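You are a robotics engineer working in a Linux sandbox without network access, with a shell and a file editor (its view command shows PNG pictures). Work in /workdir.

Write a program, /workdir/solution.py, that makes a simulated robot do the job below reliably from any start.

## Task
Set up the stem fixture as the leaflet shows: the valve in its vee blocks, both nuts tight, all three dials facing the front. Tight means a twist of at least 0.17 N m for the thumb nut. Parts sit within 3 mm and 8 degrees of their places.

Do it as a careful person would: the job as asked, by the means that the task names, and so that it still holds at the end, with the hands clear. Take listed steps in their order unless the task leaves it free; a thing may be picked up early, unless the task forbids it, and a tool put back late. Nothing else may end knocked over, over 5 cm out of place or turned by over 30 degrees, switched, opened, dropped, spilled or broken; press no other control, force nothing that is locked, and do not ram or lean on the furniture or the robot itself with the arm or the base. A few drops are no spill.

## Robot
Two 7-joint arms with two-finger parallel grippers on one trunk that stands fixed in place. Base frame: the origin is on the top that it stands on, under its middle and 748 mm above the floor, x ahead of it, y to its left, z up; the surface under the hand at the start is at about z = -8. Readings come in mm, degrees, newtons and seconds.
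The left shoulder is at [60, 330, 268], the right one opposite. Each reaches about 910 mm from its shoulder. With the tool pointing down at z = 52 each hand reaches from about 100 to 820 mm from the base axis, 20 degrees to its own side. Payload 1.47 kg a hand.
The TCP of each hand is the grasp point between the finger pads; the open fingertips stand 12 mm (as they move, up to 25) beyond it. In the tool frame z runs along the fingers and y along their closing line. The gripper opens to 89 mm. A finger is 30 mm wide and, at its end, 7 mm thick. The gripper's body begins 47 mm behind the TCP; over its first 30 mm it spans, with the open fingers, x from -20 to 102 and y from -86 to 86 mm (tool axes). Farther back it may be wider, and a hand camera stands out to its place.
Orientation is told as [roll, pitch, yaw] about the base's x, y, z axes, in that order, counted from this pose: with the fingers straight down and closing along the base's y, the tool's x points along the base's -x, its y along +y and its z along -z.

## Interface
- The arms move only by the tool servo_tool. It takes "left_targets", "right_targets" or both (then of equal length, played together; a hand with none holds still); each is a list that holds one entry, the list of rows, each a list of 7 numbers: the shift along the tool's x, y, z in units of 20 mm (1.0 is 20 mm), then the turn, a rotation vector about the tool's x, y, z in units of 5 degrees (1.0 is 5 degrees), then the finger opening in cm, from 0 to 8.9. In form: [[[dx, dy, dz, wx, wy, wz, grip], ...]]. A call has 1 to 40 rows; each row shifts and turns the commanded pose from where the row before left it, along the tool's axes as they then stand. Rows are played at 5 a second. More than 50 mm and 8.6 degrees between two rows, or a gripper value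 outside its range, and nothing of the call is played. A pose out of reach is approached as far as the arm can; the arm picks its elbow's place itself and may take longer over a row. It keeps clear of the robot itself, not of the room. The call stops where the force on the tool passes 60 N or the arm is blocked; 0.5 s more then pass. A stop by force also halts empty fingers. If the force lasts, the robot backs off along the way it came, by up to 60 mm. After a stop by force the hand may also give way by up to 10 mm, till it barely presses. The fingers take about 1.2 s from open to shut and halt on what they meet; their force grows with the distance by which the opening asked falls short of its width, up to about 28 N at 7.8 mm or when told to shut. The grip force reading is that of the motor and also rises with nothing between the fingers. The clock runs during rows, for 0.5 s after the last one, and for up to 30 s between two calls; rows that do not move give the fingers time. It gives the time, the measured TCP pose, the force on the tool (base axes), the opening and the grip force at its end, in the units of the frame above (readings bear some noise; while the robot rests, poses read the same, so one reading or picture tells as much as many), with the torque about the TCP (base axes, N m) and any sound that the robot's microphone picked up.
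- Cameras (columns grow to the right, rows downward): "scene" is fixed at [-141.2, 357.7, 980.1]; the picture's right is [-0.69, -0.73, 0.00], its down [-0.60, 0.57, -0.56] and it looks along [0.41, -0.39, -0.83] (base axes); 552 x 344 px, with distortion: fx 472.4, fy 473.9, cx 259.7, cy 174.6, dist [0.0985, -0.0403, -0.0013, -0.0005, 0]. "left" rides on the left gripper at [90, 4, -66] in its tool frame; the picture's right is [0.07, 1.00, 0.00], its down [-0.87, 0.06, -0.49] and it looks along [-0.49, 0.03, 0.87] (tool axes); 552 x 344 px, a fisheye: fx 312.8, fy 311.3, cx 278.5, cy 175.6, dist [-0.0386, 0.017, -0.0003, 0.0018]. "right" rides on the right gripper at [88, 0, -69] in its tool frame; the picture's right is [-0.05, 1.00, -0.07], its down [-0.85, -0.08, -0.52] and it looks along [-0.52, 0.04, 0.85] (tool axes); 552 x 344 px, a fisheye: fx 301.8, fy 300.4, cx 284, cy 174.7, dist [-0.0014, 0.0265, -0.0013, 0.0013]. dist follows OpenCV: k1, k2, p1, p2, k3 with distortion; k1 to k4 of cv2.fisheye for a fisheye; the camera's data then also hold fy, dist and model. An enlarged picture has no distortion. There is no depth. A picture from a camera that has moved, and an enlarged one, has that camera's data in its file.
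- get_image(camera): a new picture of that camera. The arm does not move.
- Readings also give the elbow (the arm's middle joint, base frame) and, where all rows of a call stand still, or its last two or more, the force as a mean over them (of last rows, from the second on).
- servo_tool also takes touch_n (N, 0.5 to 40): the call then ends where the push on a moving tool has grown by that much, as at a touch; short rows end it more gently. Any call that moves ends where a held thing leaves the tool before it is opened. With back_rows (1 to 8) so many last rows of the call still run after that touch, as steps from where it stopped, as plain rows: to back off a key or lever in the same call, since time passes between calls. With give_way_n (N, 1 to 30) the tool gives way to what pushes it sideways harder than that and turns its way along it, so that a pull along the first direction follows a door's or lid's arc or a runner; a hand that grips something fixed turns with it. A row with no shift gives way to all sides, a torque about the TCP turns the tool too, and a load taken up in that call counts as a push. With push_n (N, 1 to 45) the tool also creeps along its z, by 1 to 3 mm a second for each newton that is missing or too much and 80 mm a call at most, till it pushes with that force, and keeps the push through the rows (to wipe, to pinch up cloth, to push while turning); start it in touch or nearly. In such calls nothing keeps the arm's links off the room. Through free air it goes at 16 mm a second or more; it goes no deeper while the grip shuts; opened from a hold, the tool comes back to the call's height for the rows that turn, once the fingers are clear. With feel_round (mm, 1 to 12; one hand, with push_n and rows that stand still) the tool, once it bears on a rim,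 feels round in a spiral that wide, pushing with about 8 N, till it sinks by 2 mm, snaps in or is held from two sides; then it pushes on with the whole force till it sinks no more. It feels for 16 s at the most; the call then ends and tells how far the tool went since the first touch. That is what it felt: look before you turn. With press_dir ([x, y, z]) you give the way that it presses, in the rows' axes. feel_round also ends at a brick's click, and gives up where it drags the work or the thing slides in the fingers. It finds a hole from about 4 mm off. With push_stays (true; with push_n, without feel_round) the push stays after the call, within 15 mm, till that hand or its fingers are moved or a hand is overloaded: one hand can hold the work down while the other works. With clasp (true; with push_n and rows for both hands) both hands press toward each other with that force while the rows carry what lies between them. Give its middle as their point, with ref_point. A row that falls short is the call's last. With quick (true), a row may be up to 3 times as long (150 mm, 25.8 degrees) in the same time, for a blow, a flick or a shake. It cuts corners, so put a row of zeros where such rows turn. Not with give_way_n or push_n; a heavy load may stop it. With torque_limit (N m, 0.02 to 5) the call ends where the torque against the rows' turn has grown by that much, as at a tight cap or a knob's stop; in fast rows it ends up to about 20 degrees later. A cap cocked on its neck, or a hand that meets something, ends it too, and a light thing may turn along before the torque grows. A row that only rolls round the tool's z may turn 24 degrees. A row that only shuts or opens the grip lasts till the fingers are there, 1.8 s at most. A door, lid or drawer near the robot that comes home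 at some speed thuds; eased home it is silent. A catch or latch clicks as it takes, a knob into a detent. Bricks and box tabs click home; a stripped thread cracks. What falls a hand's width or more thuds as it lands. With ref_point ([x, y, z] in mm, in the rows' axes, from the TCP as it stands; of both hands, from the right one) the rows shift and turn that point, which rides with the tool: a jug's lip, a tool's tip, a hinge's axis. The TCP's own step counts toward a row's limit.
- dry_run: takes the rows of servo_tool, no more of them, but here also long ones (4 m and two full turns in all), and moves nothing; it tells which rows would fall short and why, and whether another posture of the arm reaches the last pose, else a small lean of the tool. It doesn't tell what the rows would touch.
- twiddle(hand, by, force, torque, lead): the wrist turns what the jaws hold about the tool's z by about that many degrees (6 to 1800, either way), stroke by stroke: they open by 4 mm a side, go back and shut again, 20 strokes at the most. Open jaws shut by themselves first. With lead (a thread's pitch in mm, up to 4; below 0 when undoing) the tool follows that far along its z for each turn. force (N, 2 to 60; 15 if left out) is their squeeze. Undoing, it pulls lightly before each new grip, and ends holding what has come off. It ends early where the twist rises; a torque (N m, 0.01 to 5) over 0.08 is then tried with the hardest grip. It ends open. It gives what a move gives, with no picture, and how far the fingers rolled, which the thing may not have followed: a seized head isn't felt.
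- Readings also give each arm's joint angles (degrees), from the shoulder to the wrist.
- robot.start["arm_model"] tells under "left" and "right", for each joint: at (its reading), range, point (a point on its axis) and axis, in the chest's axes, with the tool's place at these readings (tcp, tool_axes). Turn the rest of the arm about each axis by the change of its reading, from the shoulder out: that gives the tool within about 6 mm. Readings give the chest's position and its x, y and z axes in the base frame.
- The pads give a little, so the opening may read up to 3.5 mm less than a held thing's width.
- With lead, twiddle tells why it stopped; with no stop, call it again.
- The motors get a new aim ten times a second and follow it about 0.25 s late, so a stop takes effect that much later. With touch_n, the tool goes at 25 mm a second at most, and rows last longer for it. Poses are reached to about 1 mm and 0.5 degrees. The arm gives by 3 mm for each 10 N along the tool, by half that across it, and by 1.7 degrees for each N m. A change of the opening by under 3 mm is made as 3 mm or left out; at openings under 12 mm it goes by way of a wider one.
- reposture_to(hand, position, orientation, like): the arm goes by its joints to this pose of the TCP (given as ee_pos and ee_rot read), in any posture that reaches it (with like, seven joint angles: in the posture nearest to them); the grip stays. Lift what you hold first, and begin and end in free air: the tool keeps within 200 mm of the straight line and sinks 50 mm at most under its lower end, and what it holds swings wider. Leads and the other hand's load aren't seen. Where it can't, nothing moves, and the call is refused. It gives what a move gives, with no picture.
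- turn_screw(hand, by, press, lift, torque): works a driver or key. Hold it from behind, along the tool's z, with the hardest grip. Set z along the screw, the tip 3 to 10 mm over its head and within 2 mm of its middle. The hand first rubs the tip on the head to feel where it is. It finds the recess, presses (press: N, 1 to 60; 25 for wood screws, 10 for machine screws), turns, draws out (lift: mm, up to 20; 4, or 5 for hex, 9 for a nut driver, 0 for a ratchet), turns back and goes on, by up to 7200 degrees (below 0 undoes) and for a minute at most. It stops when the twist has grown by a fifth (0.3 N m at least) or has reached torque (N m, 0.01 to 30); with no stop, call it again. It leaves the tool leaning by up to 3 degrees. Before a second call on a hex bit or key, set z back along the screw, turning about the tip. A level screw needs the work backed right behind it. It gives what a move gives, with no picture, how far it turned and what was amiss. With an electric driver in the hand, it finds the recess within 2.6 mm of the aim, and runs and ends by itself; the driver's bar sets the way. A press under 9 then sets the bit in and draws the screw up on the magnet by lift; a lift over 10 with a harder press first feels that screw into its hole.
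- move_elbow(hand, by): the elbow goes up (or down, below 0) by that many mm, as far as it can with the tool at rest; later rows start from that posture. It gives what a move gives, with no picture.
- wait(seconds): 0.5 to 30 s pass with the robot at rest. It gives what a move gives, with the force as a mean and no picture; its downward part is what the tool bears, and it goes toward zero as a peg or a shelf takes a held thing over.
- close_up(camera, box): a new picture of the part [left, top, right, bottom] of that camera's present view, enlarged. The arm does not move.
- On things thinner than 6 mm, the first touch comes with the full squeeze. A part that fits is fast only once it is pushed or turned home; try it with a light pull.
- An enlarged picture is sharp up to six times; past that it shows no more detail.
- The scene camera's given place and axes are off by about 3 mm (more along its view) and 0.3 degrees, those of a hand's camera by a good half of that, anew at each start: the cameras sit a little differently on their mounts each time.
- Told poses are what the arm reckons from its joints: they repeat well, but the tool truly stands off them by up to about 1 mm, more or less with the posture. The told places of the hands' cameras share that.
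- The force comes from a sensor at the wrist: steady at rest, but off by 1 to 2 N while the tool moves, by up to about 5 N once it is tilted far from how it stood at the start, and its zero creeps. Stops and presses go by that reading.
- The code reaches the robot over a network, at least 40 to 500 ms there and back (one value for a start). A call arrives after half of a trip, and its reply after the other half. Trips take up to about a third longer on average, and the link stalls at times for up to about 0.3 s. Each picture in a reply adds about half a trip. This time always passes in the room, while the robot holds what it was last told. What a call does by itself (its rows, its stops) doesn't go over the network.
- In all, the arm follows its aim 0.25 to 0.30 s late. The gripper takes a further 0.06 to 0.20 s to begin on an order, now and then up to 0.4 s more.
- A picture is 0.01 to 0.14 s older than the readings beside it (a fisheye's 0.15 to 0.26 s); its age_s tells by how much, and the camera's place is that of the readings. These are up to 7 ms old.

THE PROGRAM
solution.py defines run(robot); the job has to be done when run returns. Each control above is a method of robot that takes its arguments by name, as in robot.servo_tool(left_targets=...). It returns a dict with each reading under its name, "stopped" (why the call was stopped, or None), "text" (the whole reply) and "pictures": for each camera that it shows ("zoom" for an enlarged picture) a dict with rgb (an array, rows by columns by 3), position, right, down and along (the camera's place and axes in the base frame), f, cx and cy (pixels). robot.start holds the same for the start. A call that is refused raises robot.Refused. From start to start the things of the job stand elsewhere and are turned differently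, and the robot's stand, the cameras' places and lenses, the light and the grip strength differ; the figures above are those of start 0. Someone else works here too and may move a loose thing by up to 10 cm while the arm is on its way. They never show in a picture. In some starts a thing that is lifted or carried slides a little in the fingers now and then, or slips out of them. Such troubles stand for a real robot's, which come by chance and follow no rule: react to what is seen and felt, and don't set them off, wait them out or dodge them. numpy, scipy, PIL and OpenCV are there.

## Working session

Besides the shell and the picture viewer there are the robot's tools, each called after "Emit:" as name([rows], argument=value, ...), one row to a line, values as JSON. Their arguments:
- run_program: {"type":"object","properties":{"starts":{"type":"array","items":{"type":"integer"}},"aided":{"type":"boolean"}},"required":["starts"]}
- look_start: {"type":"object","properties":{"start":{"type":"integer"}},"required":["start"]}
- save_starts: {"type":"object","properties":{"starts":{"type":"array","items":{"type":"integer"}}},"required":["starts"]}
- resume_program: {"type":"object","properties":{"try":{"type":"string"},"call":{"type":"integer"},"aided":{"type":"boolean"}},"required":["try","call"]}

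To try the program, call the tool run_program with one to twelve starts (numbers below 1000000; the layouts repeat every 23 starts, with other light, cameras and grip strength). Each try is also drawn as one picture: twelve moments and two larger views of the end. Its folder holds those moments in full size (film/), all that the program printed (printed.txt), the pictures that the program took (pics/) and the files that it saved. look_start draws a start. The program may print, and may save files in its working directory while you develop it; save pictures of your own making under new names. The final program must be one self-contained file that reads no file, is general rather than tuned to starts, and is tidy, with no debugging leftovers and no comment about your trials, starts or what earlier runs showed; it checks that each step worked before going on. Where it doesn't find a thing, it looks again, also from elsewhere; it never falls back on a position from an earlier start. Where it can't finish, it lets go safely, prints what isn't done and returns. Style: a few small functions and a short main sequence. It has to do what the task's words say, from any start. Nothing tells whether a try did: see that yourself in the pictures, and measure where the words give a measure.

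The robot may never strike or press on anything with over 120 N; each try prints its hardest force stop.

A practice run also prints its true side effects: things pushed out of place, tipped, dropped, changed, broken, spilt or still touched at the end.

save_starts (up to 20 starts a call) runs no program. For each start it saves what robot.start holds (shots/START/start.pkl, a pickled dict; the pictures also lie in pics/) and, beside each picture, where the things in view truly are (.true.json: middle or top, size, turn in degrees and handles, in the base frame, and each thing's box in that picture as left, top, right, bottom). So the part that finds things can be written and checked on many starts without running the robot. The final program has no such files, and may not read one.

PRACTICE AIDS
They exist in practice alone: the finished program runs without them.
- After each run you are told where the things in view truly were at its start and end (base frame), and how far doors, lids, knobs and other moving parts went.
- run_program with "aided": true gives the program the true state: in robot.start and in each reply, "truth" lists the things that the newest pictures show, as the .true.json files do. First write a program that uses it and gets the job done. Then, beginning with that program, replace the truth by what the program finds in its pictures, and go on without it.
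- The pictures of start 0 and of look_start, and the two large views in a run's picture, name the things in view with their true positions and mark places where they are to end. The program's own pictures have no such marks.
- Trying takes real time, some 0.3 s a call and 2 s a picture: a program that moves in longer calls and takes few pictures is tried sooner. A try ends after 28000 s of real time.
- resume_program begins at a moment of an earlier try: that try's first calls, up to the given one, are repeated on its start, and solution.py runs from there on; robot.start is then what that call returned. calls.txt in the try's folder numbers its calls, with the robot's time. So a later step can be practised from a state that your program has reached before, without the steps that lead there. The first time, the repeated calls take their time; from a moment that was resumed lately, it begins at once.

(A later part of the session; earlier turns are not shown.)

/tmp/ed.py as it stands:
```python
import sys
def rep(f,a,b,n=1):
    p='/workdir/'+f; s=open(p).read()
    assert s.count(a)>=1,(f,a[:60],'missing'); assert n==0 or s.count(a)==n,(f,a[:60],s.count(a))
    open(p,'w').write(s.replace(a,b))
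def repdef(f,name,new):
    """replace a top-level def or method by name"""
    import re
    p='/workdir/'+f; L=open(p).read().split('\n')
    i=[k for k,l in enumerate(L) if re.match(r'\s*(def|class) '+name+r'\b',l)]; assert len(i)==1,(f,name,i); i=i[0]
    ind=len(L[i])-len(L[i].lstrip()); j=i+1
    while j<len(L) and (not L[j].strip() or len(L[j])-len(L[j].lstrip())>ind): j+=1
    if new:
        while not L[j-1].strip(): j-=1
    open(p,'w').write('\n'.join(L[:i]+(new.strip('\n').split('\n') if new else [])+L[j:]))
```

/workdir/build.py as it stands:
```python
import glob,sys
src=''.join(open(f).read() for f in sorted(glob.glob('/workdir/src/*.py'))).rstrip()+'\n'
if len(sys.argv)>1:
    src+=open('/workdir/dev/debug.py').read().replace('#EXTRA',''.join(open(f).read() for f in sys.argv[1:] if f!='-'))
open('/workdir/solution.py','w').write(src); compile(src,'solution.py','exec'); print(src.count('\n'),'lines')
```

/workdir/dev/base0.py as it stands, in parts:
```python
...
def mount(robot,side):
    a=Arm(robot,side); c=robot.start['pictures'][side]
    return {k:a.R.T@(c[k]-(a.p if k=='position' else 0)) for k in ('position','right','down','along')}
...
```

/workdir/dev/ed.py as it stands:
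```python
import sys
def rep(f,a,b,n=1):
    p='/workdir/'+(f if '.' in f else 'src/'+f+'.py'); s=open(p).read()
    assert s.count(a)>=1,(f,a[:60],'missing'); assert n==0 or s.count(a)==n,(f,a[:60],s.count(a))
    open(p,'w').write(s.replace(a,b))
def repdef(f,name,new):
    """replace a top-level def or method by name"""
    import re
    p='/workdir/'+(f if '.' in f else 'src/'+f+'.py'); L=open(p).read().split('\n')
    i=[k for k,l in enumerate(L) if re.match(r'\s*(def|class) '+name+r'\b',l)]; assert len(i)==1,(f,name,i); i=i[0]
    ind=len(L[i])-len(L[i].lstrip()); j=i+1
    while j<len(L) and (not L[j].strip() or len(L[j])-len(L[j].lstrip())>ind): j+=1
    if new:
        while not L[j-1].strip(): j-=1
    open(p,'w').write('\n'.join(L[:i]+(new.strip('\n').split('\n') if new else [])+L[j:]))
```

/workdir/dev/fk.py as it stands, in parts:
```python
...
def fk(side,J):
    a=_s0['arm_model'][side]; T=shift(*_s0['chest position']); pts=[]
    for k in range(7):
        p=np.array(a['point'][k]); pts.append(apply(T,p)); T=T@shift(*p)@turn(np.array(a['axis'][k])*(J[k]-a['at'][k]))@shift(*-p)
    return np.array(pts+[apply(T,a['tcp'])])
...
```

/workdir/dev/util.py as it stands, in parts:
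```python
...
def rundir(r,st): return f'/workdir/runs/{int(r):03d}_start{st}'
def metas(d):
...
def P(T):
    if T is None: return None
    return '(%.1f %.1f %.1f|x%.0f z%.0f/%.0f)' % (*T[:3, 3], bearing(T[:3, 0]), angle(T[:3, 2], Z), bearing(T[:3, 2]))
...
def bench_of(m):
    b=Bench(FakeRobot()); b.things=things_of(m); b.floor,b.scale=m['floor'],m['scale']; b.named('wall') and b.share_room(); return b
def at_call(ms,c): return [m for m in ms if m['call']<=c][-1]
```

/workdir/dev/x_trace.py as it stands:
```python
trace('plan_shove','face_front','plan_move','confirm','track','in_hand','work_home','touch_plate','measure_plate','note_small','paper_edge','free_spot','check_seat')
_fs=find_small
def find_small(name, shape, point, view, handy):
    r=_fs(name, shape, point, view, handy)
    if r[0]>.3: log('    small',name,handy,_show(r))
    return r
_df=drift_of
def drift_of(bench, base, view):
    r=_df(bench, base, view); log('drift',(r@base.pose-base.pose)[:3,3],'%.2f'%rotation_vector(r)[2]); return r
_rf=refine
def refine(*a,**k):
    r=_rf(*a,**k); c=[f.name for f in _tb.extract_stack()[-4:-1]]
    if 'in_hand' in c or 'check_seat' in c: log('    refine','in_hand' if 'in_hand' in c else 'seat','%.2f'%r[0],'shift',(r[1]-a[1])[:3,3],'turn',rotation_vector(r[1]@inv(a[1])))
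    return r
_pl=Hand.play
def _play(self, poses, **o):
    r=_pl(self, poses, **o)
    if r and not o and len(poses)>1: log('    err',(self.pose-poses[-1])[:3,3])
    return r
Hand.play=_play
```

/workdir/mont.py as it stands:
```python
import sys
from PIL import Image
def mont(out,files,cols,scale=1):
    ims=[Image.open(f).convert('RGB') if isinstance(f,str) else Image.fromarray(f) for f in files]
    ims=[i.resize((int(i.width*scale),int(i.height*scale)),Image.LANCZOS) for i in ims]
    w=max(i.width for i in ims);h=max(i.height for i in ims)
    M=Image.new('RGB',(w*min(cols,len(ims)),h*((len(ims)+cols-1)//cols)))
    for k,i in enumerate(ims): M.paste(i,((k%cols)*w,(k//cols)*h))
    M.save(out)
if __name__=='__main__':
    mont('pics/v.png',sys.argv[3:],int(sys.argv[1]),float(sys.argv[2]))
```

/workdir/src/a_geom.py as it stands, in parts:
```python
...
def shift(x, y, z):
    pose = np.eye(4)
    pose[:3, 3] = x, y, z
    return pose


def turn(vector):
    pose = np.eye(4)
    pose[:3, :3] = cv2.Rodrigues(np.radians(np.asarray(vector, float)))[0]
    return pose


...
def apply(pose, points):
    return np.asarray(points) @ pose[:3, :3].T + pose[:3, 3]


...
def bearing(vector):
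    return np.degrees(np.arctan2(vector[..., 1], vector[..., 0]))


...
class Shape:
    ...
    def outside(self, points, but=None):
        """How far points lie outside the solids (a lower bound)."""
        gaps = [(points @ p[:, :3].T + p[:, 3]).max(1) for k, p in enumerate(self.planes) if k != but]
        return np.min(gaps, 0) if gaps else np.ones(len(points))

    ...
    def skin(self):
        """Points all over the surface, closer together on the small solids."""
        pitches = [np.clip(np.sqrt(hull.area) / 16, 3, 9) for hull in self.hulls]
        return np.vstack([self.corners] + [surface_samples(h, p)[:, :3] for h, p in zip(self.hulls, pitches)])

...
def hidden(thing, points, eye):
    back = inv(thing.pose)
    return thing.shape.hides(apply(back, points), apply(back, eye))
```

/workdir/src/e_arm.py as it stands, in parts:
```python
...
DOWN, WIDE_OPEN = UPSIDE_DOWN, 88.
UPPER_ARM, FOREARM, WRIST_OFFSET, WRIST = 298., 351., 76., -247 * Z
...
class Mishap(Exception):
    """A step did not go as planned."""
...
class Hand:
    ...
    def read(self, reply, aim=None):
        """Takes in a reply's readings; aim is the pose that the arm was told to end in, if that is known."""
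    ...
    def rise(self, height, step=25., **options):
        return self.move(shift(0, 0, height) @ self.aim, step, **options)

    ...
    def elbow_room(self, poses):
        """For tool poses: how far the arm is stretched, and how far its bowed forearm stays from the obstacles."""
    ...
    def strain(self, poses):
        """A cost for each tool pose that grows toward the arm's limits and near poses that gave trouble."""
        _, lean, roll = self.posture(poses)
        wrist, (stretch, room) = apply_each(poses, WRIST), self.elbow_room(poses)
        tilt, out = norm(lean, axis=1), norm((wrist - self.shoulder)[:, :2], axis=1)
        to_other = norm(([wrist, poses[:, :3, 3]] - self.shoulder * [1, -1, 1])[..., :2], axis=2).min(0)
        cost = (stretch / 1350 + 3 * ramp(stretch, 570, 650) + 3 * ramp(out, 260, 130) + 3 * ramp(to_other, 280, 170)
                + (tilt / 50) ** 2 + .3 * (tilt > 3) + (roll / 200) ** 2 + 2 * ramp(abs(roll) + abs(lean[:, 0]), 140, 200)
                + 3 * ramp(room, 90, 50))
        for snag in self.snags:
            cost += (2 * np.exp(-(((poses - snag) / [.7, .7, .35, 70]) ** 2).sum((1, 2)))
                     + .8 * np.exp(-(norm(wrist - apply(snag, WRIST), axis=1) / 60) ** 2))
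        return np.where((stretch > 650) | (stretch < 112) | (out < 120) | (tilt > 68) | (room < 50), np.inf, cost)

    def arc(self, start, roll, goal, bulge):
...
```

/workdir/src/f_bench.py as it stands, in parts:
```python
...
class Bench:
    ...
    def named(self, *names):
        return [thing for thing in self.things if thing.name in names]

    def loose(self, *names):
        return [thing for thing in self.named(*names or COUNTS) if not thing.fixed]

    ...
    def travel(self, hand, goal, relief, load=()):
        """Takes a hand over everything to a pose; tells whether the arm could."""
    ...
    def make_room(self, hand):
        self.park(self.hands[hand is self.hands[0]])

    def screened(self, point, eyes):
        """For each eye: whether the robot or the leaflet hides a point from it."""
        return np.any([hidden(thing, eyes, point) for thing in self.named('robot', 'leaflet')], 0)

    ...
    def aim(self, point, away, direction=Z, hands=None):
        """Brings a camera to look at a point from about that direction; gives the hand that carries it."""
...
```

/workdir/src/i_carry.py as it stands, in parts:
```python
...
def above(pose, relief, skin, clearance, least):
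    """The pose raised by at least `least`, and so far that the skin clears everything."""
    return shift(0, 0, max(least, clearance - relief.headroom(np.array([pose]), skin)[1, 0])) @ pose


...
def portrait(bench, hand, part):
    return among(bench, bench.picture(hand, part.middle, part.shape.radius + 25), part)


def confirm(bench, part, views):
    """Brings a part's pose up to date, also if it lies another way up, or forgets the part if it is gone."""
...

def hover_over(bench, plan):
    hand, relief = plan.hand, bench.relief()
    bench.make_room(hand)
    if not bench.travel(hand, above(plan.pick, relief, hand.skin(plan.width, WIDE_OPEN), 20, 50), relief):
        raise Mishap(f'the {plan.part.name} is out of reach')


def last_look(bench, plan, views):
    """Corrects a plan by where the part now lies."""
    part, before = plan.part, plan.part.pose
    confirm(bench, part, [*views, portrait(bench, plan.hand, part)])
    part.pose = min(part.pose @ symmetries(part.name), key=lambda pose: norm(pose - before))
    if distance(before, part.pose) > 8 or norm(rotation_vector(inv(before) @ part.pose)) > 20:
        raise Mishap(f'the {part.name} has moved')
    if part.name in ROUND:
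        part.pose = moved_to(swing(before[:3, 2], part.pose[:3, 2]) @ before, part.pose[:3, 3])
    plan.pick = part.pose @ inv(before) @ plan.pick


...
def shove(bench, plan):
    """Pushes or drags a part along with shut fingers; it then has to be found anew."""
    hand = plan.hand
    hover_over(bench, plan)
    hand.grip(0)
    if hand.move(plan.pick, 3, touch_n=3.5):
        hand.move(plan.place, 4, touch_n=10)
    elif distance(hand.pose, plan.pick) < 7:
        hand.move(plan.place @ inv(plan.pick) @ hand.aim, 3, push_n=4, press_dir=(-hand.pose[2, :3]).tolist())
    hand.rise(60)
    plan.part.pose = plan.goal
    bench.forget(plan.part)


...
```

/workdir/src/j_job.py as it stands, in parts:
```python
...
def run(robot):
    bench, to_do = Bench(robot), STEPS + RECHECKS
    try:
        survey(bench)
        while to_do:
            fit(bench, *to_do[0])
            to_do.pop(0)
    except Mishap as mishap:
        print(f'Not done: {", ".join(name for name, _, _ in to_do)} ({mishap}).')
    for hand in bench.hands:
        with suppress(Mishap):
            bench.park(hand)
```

```bash
cd /workdir && cat dev/util.py dev/fk.py; ls runs/024_start57/*.pkl | head -30
```

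```text
import glob,pickle,sys,numpy as np
np.set_printoptions(precision=2,suppress=True,linewidth=200)
sys.path.insert(0,'/workdir')
from mont import mont
for _f in sorted(glob.glob('/workdir/src/*.py')): exec(compile(open(_f).read(),_f,'exec'))
def raw_view(s,e=None):
    T=np.eye(4);T[:3]=np.c_[s['right'],s['down'],s['along'],s['position']]
    T[:3,:3]=Rotation.from_matrix(T[:3,:3]).as_matrix()
    if e is not None: T=T@nudge(e)
    return View(np.dstack([s['rgb']/140,np.ones(s['rgb'].shape[:2])]).astype(np.float32),T,s['f'],(s['cx'],s['cy']),side=s.get('cam'))
def overlay(view,items=(),k=1,gain=(140,140,140),text=None):
    im=np.clip(view.image[...,:3]*gain,0,255).astype(np.uint8); im=cv2.resize(im,None,fx=k,fy=k,interpolation=cv2.INTER_CUBIC)
    for sh,T in items:
        _,px,n,l=drawing(sh,T,view); t=n[:,::-1]*[1,-1]*l[:,None]*.22
        for a,b in zip(px-t,px+t): cv2.line(im,tuple(np.int32(((a+.5)*k-.5)*16)),tuple(np.int32(((b+.5)*k-.5)*16)),(255,0,255),1,cv2.LINE_AA,4)
    if text: cv2.putText(im,text,(3,12),0,.42,(255,255,0),1,cv2.LINE_AA)
    return im
import os,time
def rundir(r,st): return f'/workdir/runs/{int(r):03d}_start{st}'
def metas(d):
    out=[];f=open(d+'/views.pkl','rb')
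    while True:
        try: out.append(pickle.load(f))
        except EOFError: break
    fs=sorted(glob.glob(d+'/pics/*_zoom.png'),key=lambda s:int(os.path.basename(s).split('_')[0]))
    if len(fs)==len(out)+1: fs=fs[1:]
    for m,fn in zip(out,fs): m['file']=fn
    return out
BODY=robot_body([(60,330,268),(60,-330,268)])
def load(m):
    rgb=cv2.imread(m['file'])[...,::-1]; mask=cv2.imdecode(m['mask'],0)
    v=View(np.dstack([rgb/m['colour'],mask]).astype(np.float32),m['pose'],m['focal'],m['centre'],[BODY],m['side']); v.n=m['n']; v.m=m
    return v
def P(T):
    if T is None: return None
    return '(%.1f %.1f %.1f|x%.0f z%.0f/%.0f)' % (*T[:3, 3], bearing(T[:3, 0]), angle(T[:3, 2], Z), bearing(T[:3, 2]))
NAMES={'vee block':'vee block','end stop':'end stop','spacer pillar':'pillar','gauge bridge':'bridge','setting valve':'valve','gauge bush':'bush','dial gauge':'dial','thumb nut':'nut'}
def truth_of(ms):
    out={}
    for m in ms:
        for t in m['truth'] or []: out[(t['name'],tuple(t['centre']))]=dict(t,name=NAMES[t['name']])
    return list(out.values())
def things_of(m):
    return [BODY]+[Thing(n,shape_of(n,1.06 if n=='leaflet' else 1. if n in ('wall','foot') else m['scale']),T,f) for n,T,f in m['things'] if n!='robot']
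def compare(things,tr,lim=3):
    o=[];used=set()
    for t in tr:
        c=np.array(t['centre']);cand=[x for x in things if x.name==t['name']]
        ctr=lambda x: x.middle
        x=min(cand,key=lambda x:norm(ctr(x)-c),default=None)
        if x is None or norm(ctr(x)-c)>25: o.append(f"MISS {t['name']}{c}t{t['tilt']:.0f}"); continue
        used.add(x); d=ctr(x)-c; dt=angle(x.pose[:3,2],Z)-t['tilt']
        if norm(d)>lim or (abs(dt)>6 and x.name!='valve'): o.append(f"{x.name}{c} d{d.round(1)} t{t['tilt']:.0f}{dt:+.0f}")
    return o+[f"EXTRA {x.name}{P(x.pose)}" for x in things if x.name in COUNTS and x not in used]
class FakeRobot:
    Refused=KeyError
    def __init__(s): s.start=pickle.load(open('/workdir/shots/0/start.pkl','rb'))
def bench_of(m):
    b=Bench(FakeRobot()); b.things=things_of(m); b.floor,b.scale=m['floor'],m['scale']; b.named('wall') and b.share_room(); return b
def at_call(ms,c): return [m for m in ms if m['call']<=c][-1]
_s0=pickle.load(open('/workdir/shots/0/start.pkl','rb'))
def fk(side,J):
    a=_s0['arm_model'][side]; T=shift(*_s0['chest position']); pts=[]
    for k in range(7):
        p=np.array(a['point'][k]); pts.append(apply(T,p)); T=T@shift(*p)@turn(np.array(a['axis'][k])*(J[k]-a['at'][k]))@shift(*-p)
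    return np.array(pts+[apply(T,a['tcp'])])
def scene_view(st):
    s=pickle.load(open(f'/workdir/shots/{st}/start.pkl','rb'))['pictures']['scene']
    K=np.array([[s['f'],0,s['cx']],[0,s['fy'],s['cy']],[0,0,1]]); return raw_view(dict(s,rgb=cv2.undistort(s['rgb'],K,np.array(s['dist']))))
runs/024_start57/ck170.pkl
runs/024_start57/ck192.pkl
runs/024_start57/ck228.pkl
runs/024_start57/ck250.pkl
runs/024_start57/ck284.pkl
runs/024_start57/ck326.pkl
runs/024_start57/ck441.pkl
runs/024_start57/ck475.pkl
runs/024_start57/ck507.pkl
runs/024_start57/ck549.pkl
runs/024_start57/views.pkl
```

```bash
cd /workdir && cat > /tmp/t1.py <<'E'
exec(open('/workdir/dev/util.py').read()); exec(open('/workdir/dev/fk.py').read())
ms=metas(rundir(24,57)); m=at_call(ms,936); b=bench_of(m); h=b.hands[0]; wall=b.named('wall')[0]
print('wall',P(wall.pose), 'shoulder gap', wall.shape.outside(apply(inv(wall.pose),[h.shoulder])))
for pos,rot,J in (([159.8,322.8,364.],[1,20,22],[18,-58,-11,134,0,120,-145]),([180.7,318.4,409.5],[5,16,32],[18,-52,-9,124,1,122,-135]),([221.2,286.3,486.7],[8,7,42],[45,-41,-14,104,-5,126,-106]),([248.1,279.7,549.9],[5,2,61],[59,-34,-19,85,-10,131,-82])):
    T=shift(*pos)@turn(Rotation.from_euler('xyz',rot,degrees=True).as_rotvec(degrees=True))@DOWN
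    pts=fk('left',J)
    print(h.elbow_room(np.array([T])), h.strain(np.array([T])))
    print(pts.round(0).tolist(), wall.shape.outside(apply(inv(wall.pose),pts)))
    wrist=apply(T,WRIST)-h.shoulder; print('wrist heading',bearing(wrist), 'elbow heading', bearing(h.shoulder-pts[3]))
E
python3 /tmp/t1.py
```

```text
wall (587.4 196.8 -0.4|x-5 z0/-177) shoulder gap [167.56]
(array([368.79]), array([83.61])) [4.65]
[[60.0, 330.0, 268.0], [60.0, 330.0, 268.0], [-176.0, 407.0, 423.0], [-147.0, 408.0, 467.0], [166.0, 366.0, 620.0], [166.0, 366.0, 620.0], [206.0, 339.0, 507.0], [160.0, 325.0, 365.0]] [167.56 167.56 111.27 107.71 122.22 122.22 146.31 164.04]
wrist heading 6.524686608996091 elbow heading -20.59475989986461
(array([415.35]), array([84.75])) [3.75]
[[60.0, 330.0, 268.0], [60.0, 330.0, 268.0], [-160.0, 401.0, 448.0], [-127.0, 399.0, 489.0], [174.0, 355.0, 666.0], [174.0, 355.0, 666.0], [219.0, 329.0, 554.0], [178.0, 317.0, 410.0]] [167.56 167.56 115.26 114.5  132.36 132.36 154.75 169.81]
wrist heading 1.8690076495598356 elbow heading -20.36518010858077
(array([494.77]), array([79.75])) [2.98]
[[60.0, 330.0, 268.0], [60.0, 330.0, 268.0], [-76.0, 466.0, 489.0], [-40.0, 448.0, 523.0], [206.0, 322.0, 740.0], [206.0, 322.0, 740.0], [250.0, 284.0, 632.0], [221.0, 288.0, 485.0]] [167.56 167.56  43.76  58.82 162.57 162.57 196.83 195.41]
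wrist heading -13.41670124357049 elbow heading -49.72465933602754
(array([553.38]), array([123.95])) [1.98]
[[60.0, 330.0, 268.0], [60.0, 330.0, 268.0], [-24.0, 470.0, 511.0], [12.0, 444.0, 539.0], [209.0, 327.0, 804.0], [209.0, 327.0, 804.0], [261.0, 282.0, 702.0], [249.0, 283.0, 553.0]] [167.56 167.56  34.85  58.18 158.1  158.1  198.43 198.23]
wrist heading -14.132848171632698 elbow heading -66.93699388582537
```

```bash
cd /workdir && cp -r src /tmp/src_025 && cat > /tmp/e.py <<'E'
exec(open('/workdir/dev/ed.py').read())
rep('e_arm','''        for snag in self.snags:
            cost += (2 * np.exp(-(((poses - snag) / [.7, .7, .35, 70]) ** 2).sum((1, 2)))
                     + .8 * np.exp(-(norm(wrist - apply(snag, WRIST), axis=1) / 60) ** 2))
        return np.where((stretch > 650) | (stretch < 112) | (out < 120) | (tilt > 68) | (room < 50), np.inf, cost)
''','''        trouble = sum(2 * np.exp(-(((poses - snag) / [.7, .7, .35, 70]) ** 2).sum((1, 2)))
                      + .8 * np.exp(-(norm(wrist - apply(snag, WRIST), axis=1) / 60) ** 2) for snag in self.snags)
        barred = (stretch > 650) | (stretch < 112) | (out < 120 + 90 * self.cramped) | (tilt > 68) | (room < 50)
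        return np.where(barred | (trouble > 10), np.inf, cost + trouble)
''')
repdef('f_bench','screened','''
    def screened(self, point, others):
        """For each other point: whether a fixed thing stands between it and this point."""
        return np.any([hidden(thing, others, point) for thing in self.things
                       if thing.fixed and thing.shape.outside(apply(inv(thing.pose), [point]))[0] > 2], 0)
''')
repdef('i_carry','hover_over','''
def hover_over(bench, plan):
    hand, relief = plan.hand, bench.relief()
    bench.make_room(hand)
    if not bench.travel(hand, above(plan.pick, relief, hand.skin(plan.width, WIDE_OPEN), 20, 50), relief):
        hand.snags.append(plan.pick)
        raise Mishap(f'the {plan.part.name} is out of reach')
''')
rep('i_carry','''    """Corrects a plan by where the part now lies."""
    part, before = plan.part, plan.part.pose
    confirm(bench, part, [*views, portrait(bench, plan.hand, part)])
''','''    """Brings the hand over a part and corrects the plan by where that now lies."""
    hand, part, before = plan.hand, plan.part, plan.part.pose
    hover_over(bench, plan)
    if not views and bench.screened(apply(hand.pose, hand.mount[:3, 3]), apply(before, part.shape.skin)).mean() > .45:
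        views = [portrait(bench, bench.aim(part.middle, 220), part)]
        hover_over(bench, plan)
    else:
        views = [*views, portrait(bench, hand, part)]
    confirm(bench, part, views)
''')
rep('i_carry','''    hover_over(bench, plan)
    last_look(bench, plan, views)
''','''    last_look(bench, plan, views)
''')
rep('i_carry','''    hand.rise(60)
    plan.part.pose = plan.goal
''','''    hand.rise(60)
    hand.snags.append(plan.pick)
    plan.part.pose = plan.goal
''')
E
python3 /tmp/e.py && cat > /tmp/t2.py <<'E'
exec(open('/workdir/dev/util.py').read())
# how hidden is the part in each last look of run 024?
for st in (40,41,42,45,55,46,47,50,51,57,26,44):
    ms=metas(rundir(24,st)); out=[]
    for m in ms:
        if 'last_look' in m['caller']:
            b=bench_of(m); part=min(b.loose(),key=lambda t:norm(t.middle-m['point']))
            s=b.screened(m['pose'][:3,3],apply(part.pose,part.shape.skin)).mean()
            if s>.1: out.append('%s %.2f'%(part.name,s))
    print(st,out)
E
python3 /tmp/t2.py
```

```text
40 []
41 []
42 []
45 []
55 ['pillar 0.10']
46 []
47 []
50 []
51 []
57 ['pillar 0.28', 'pillar 0.37']
26 ['bush 0.60']
44 ['bush 1.00', 'bush 1.00', 'bush 1.00']
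```

```bash
cd /workdir && cat > /tmp/e.py <<'E'
exec(open('/workdir/dev/ed.py').read())
rep('i_carry','.mean() > .45:','.mean() > .3:')
rep('j_job','''{", ".join(name for name, _, _ in to_do)}''','''{", ".join(name for name, _, _ in dict.fromkeys(to_do))}''')
E
python3 /tmp/e.py && python3 build.py dev/x_trace.py && rm -f STOP
```

```text
1990 lines
```

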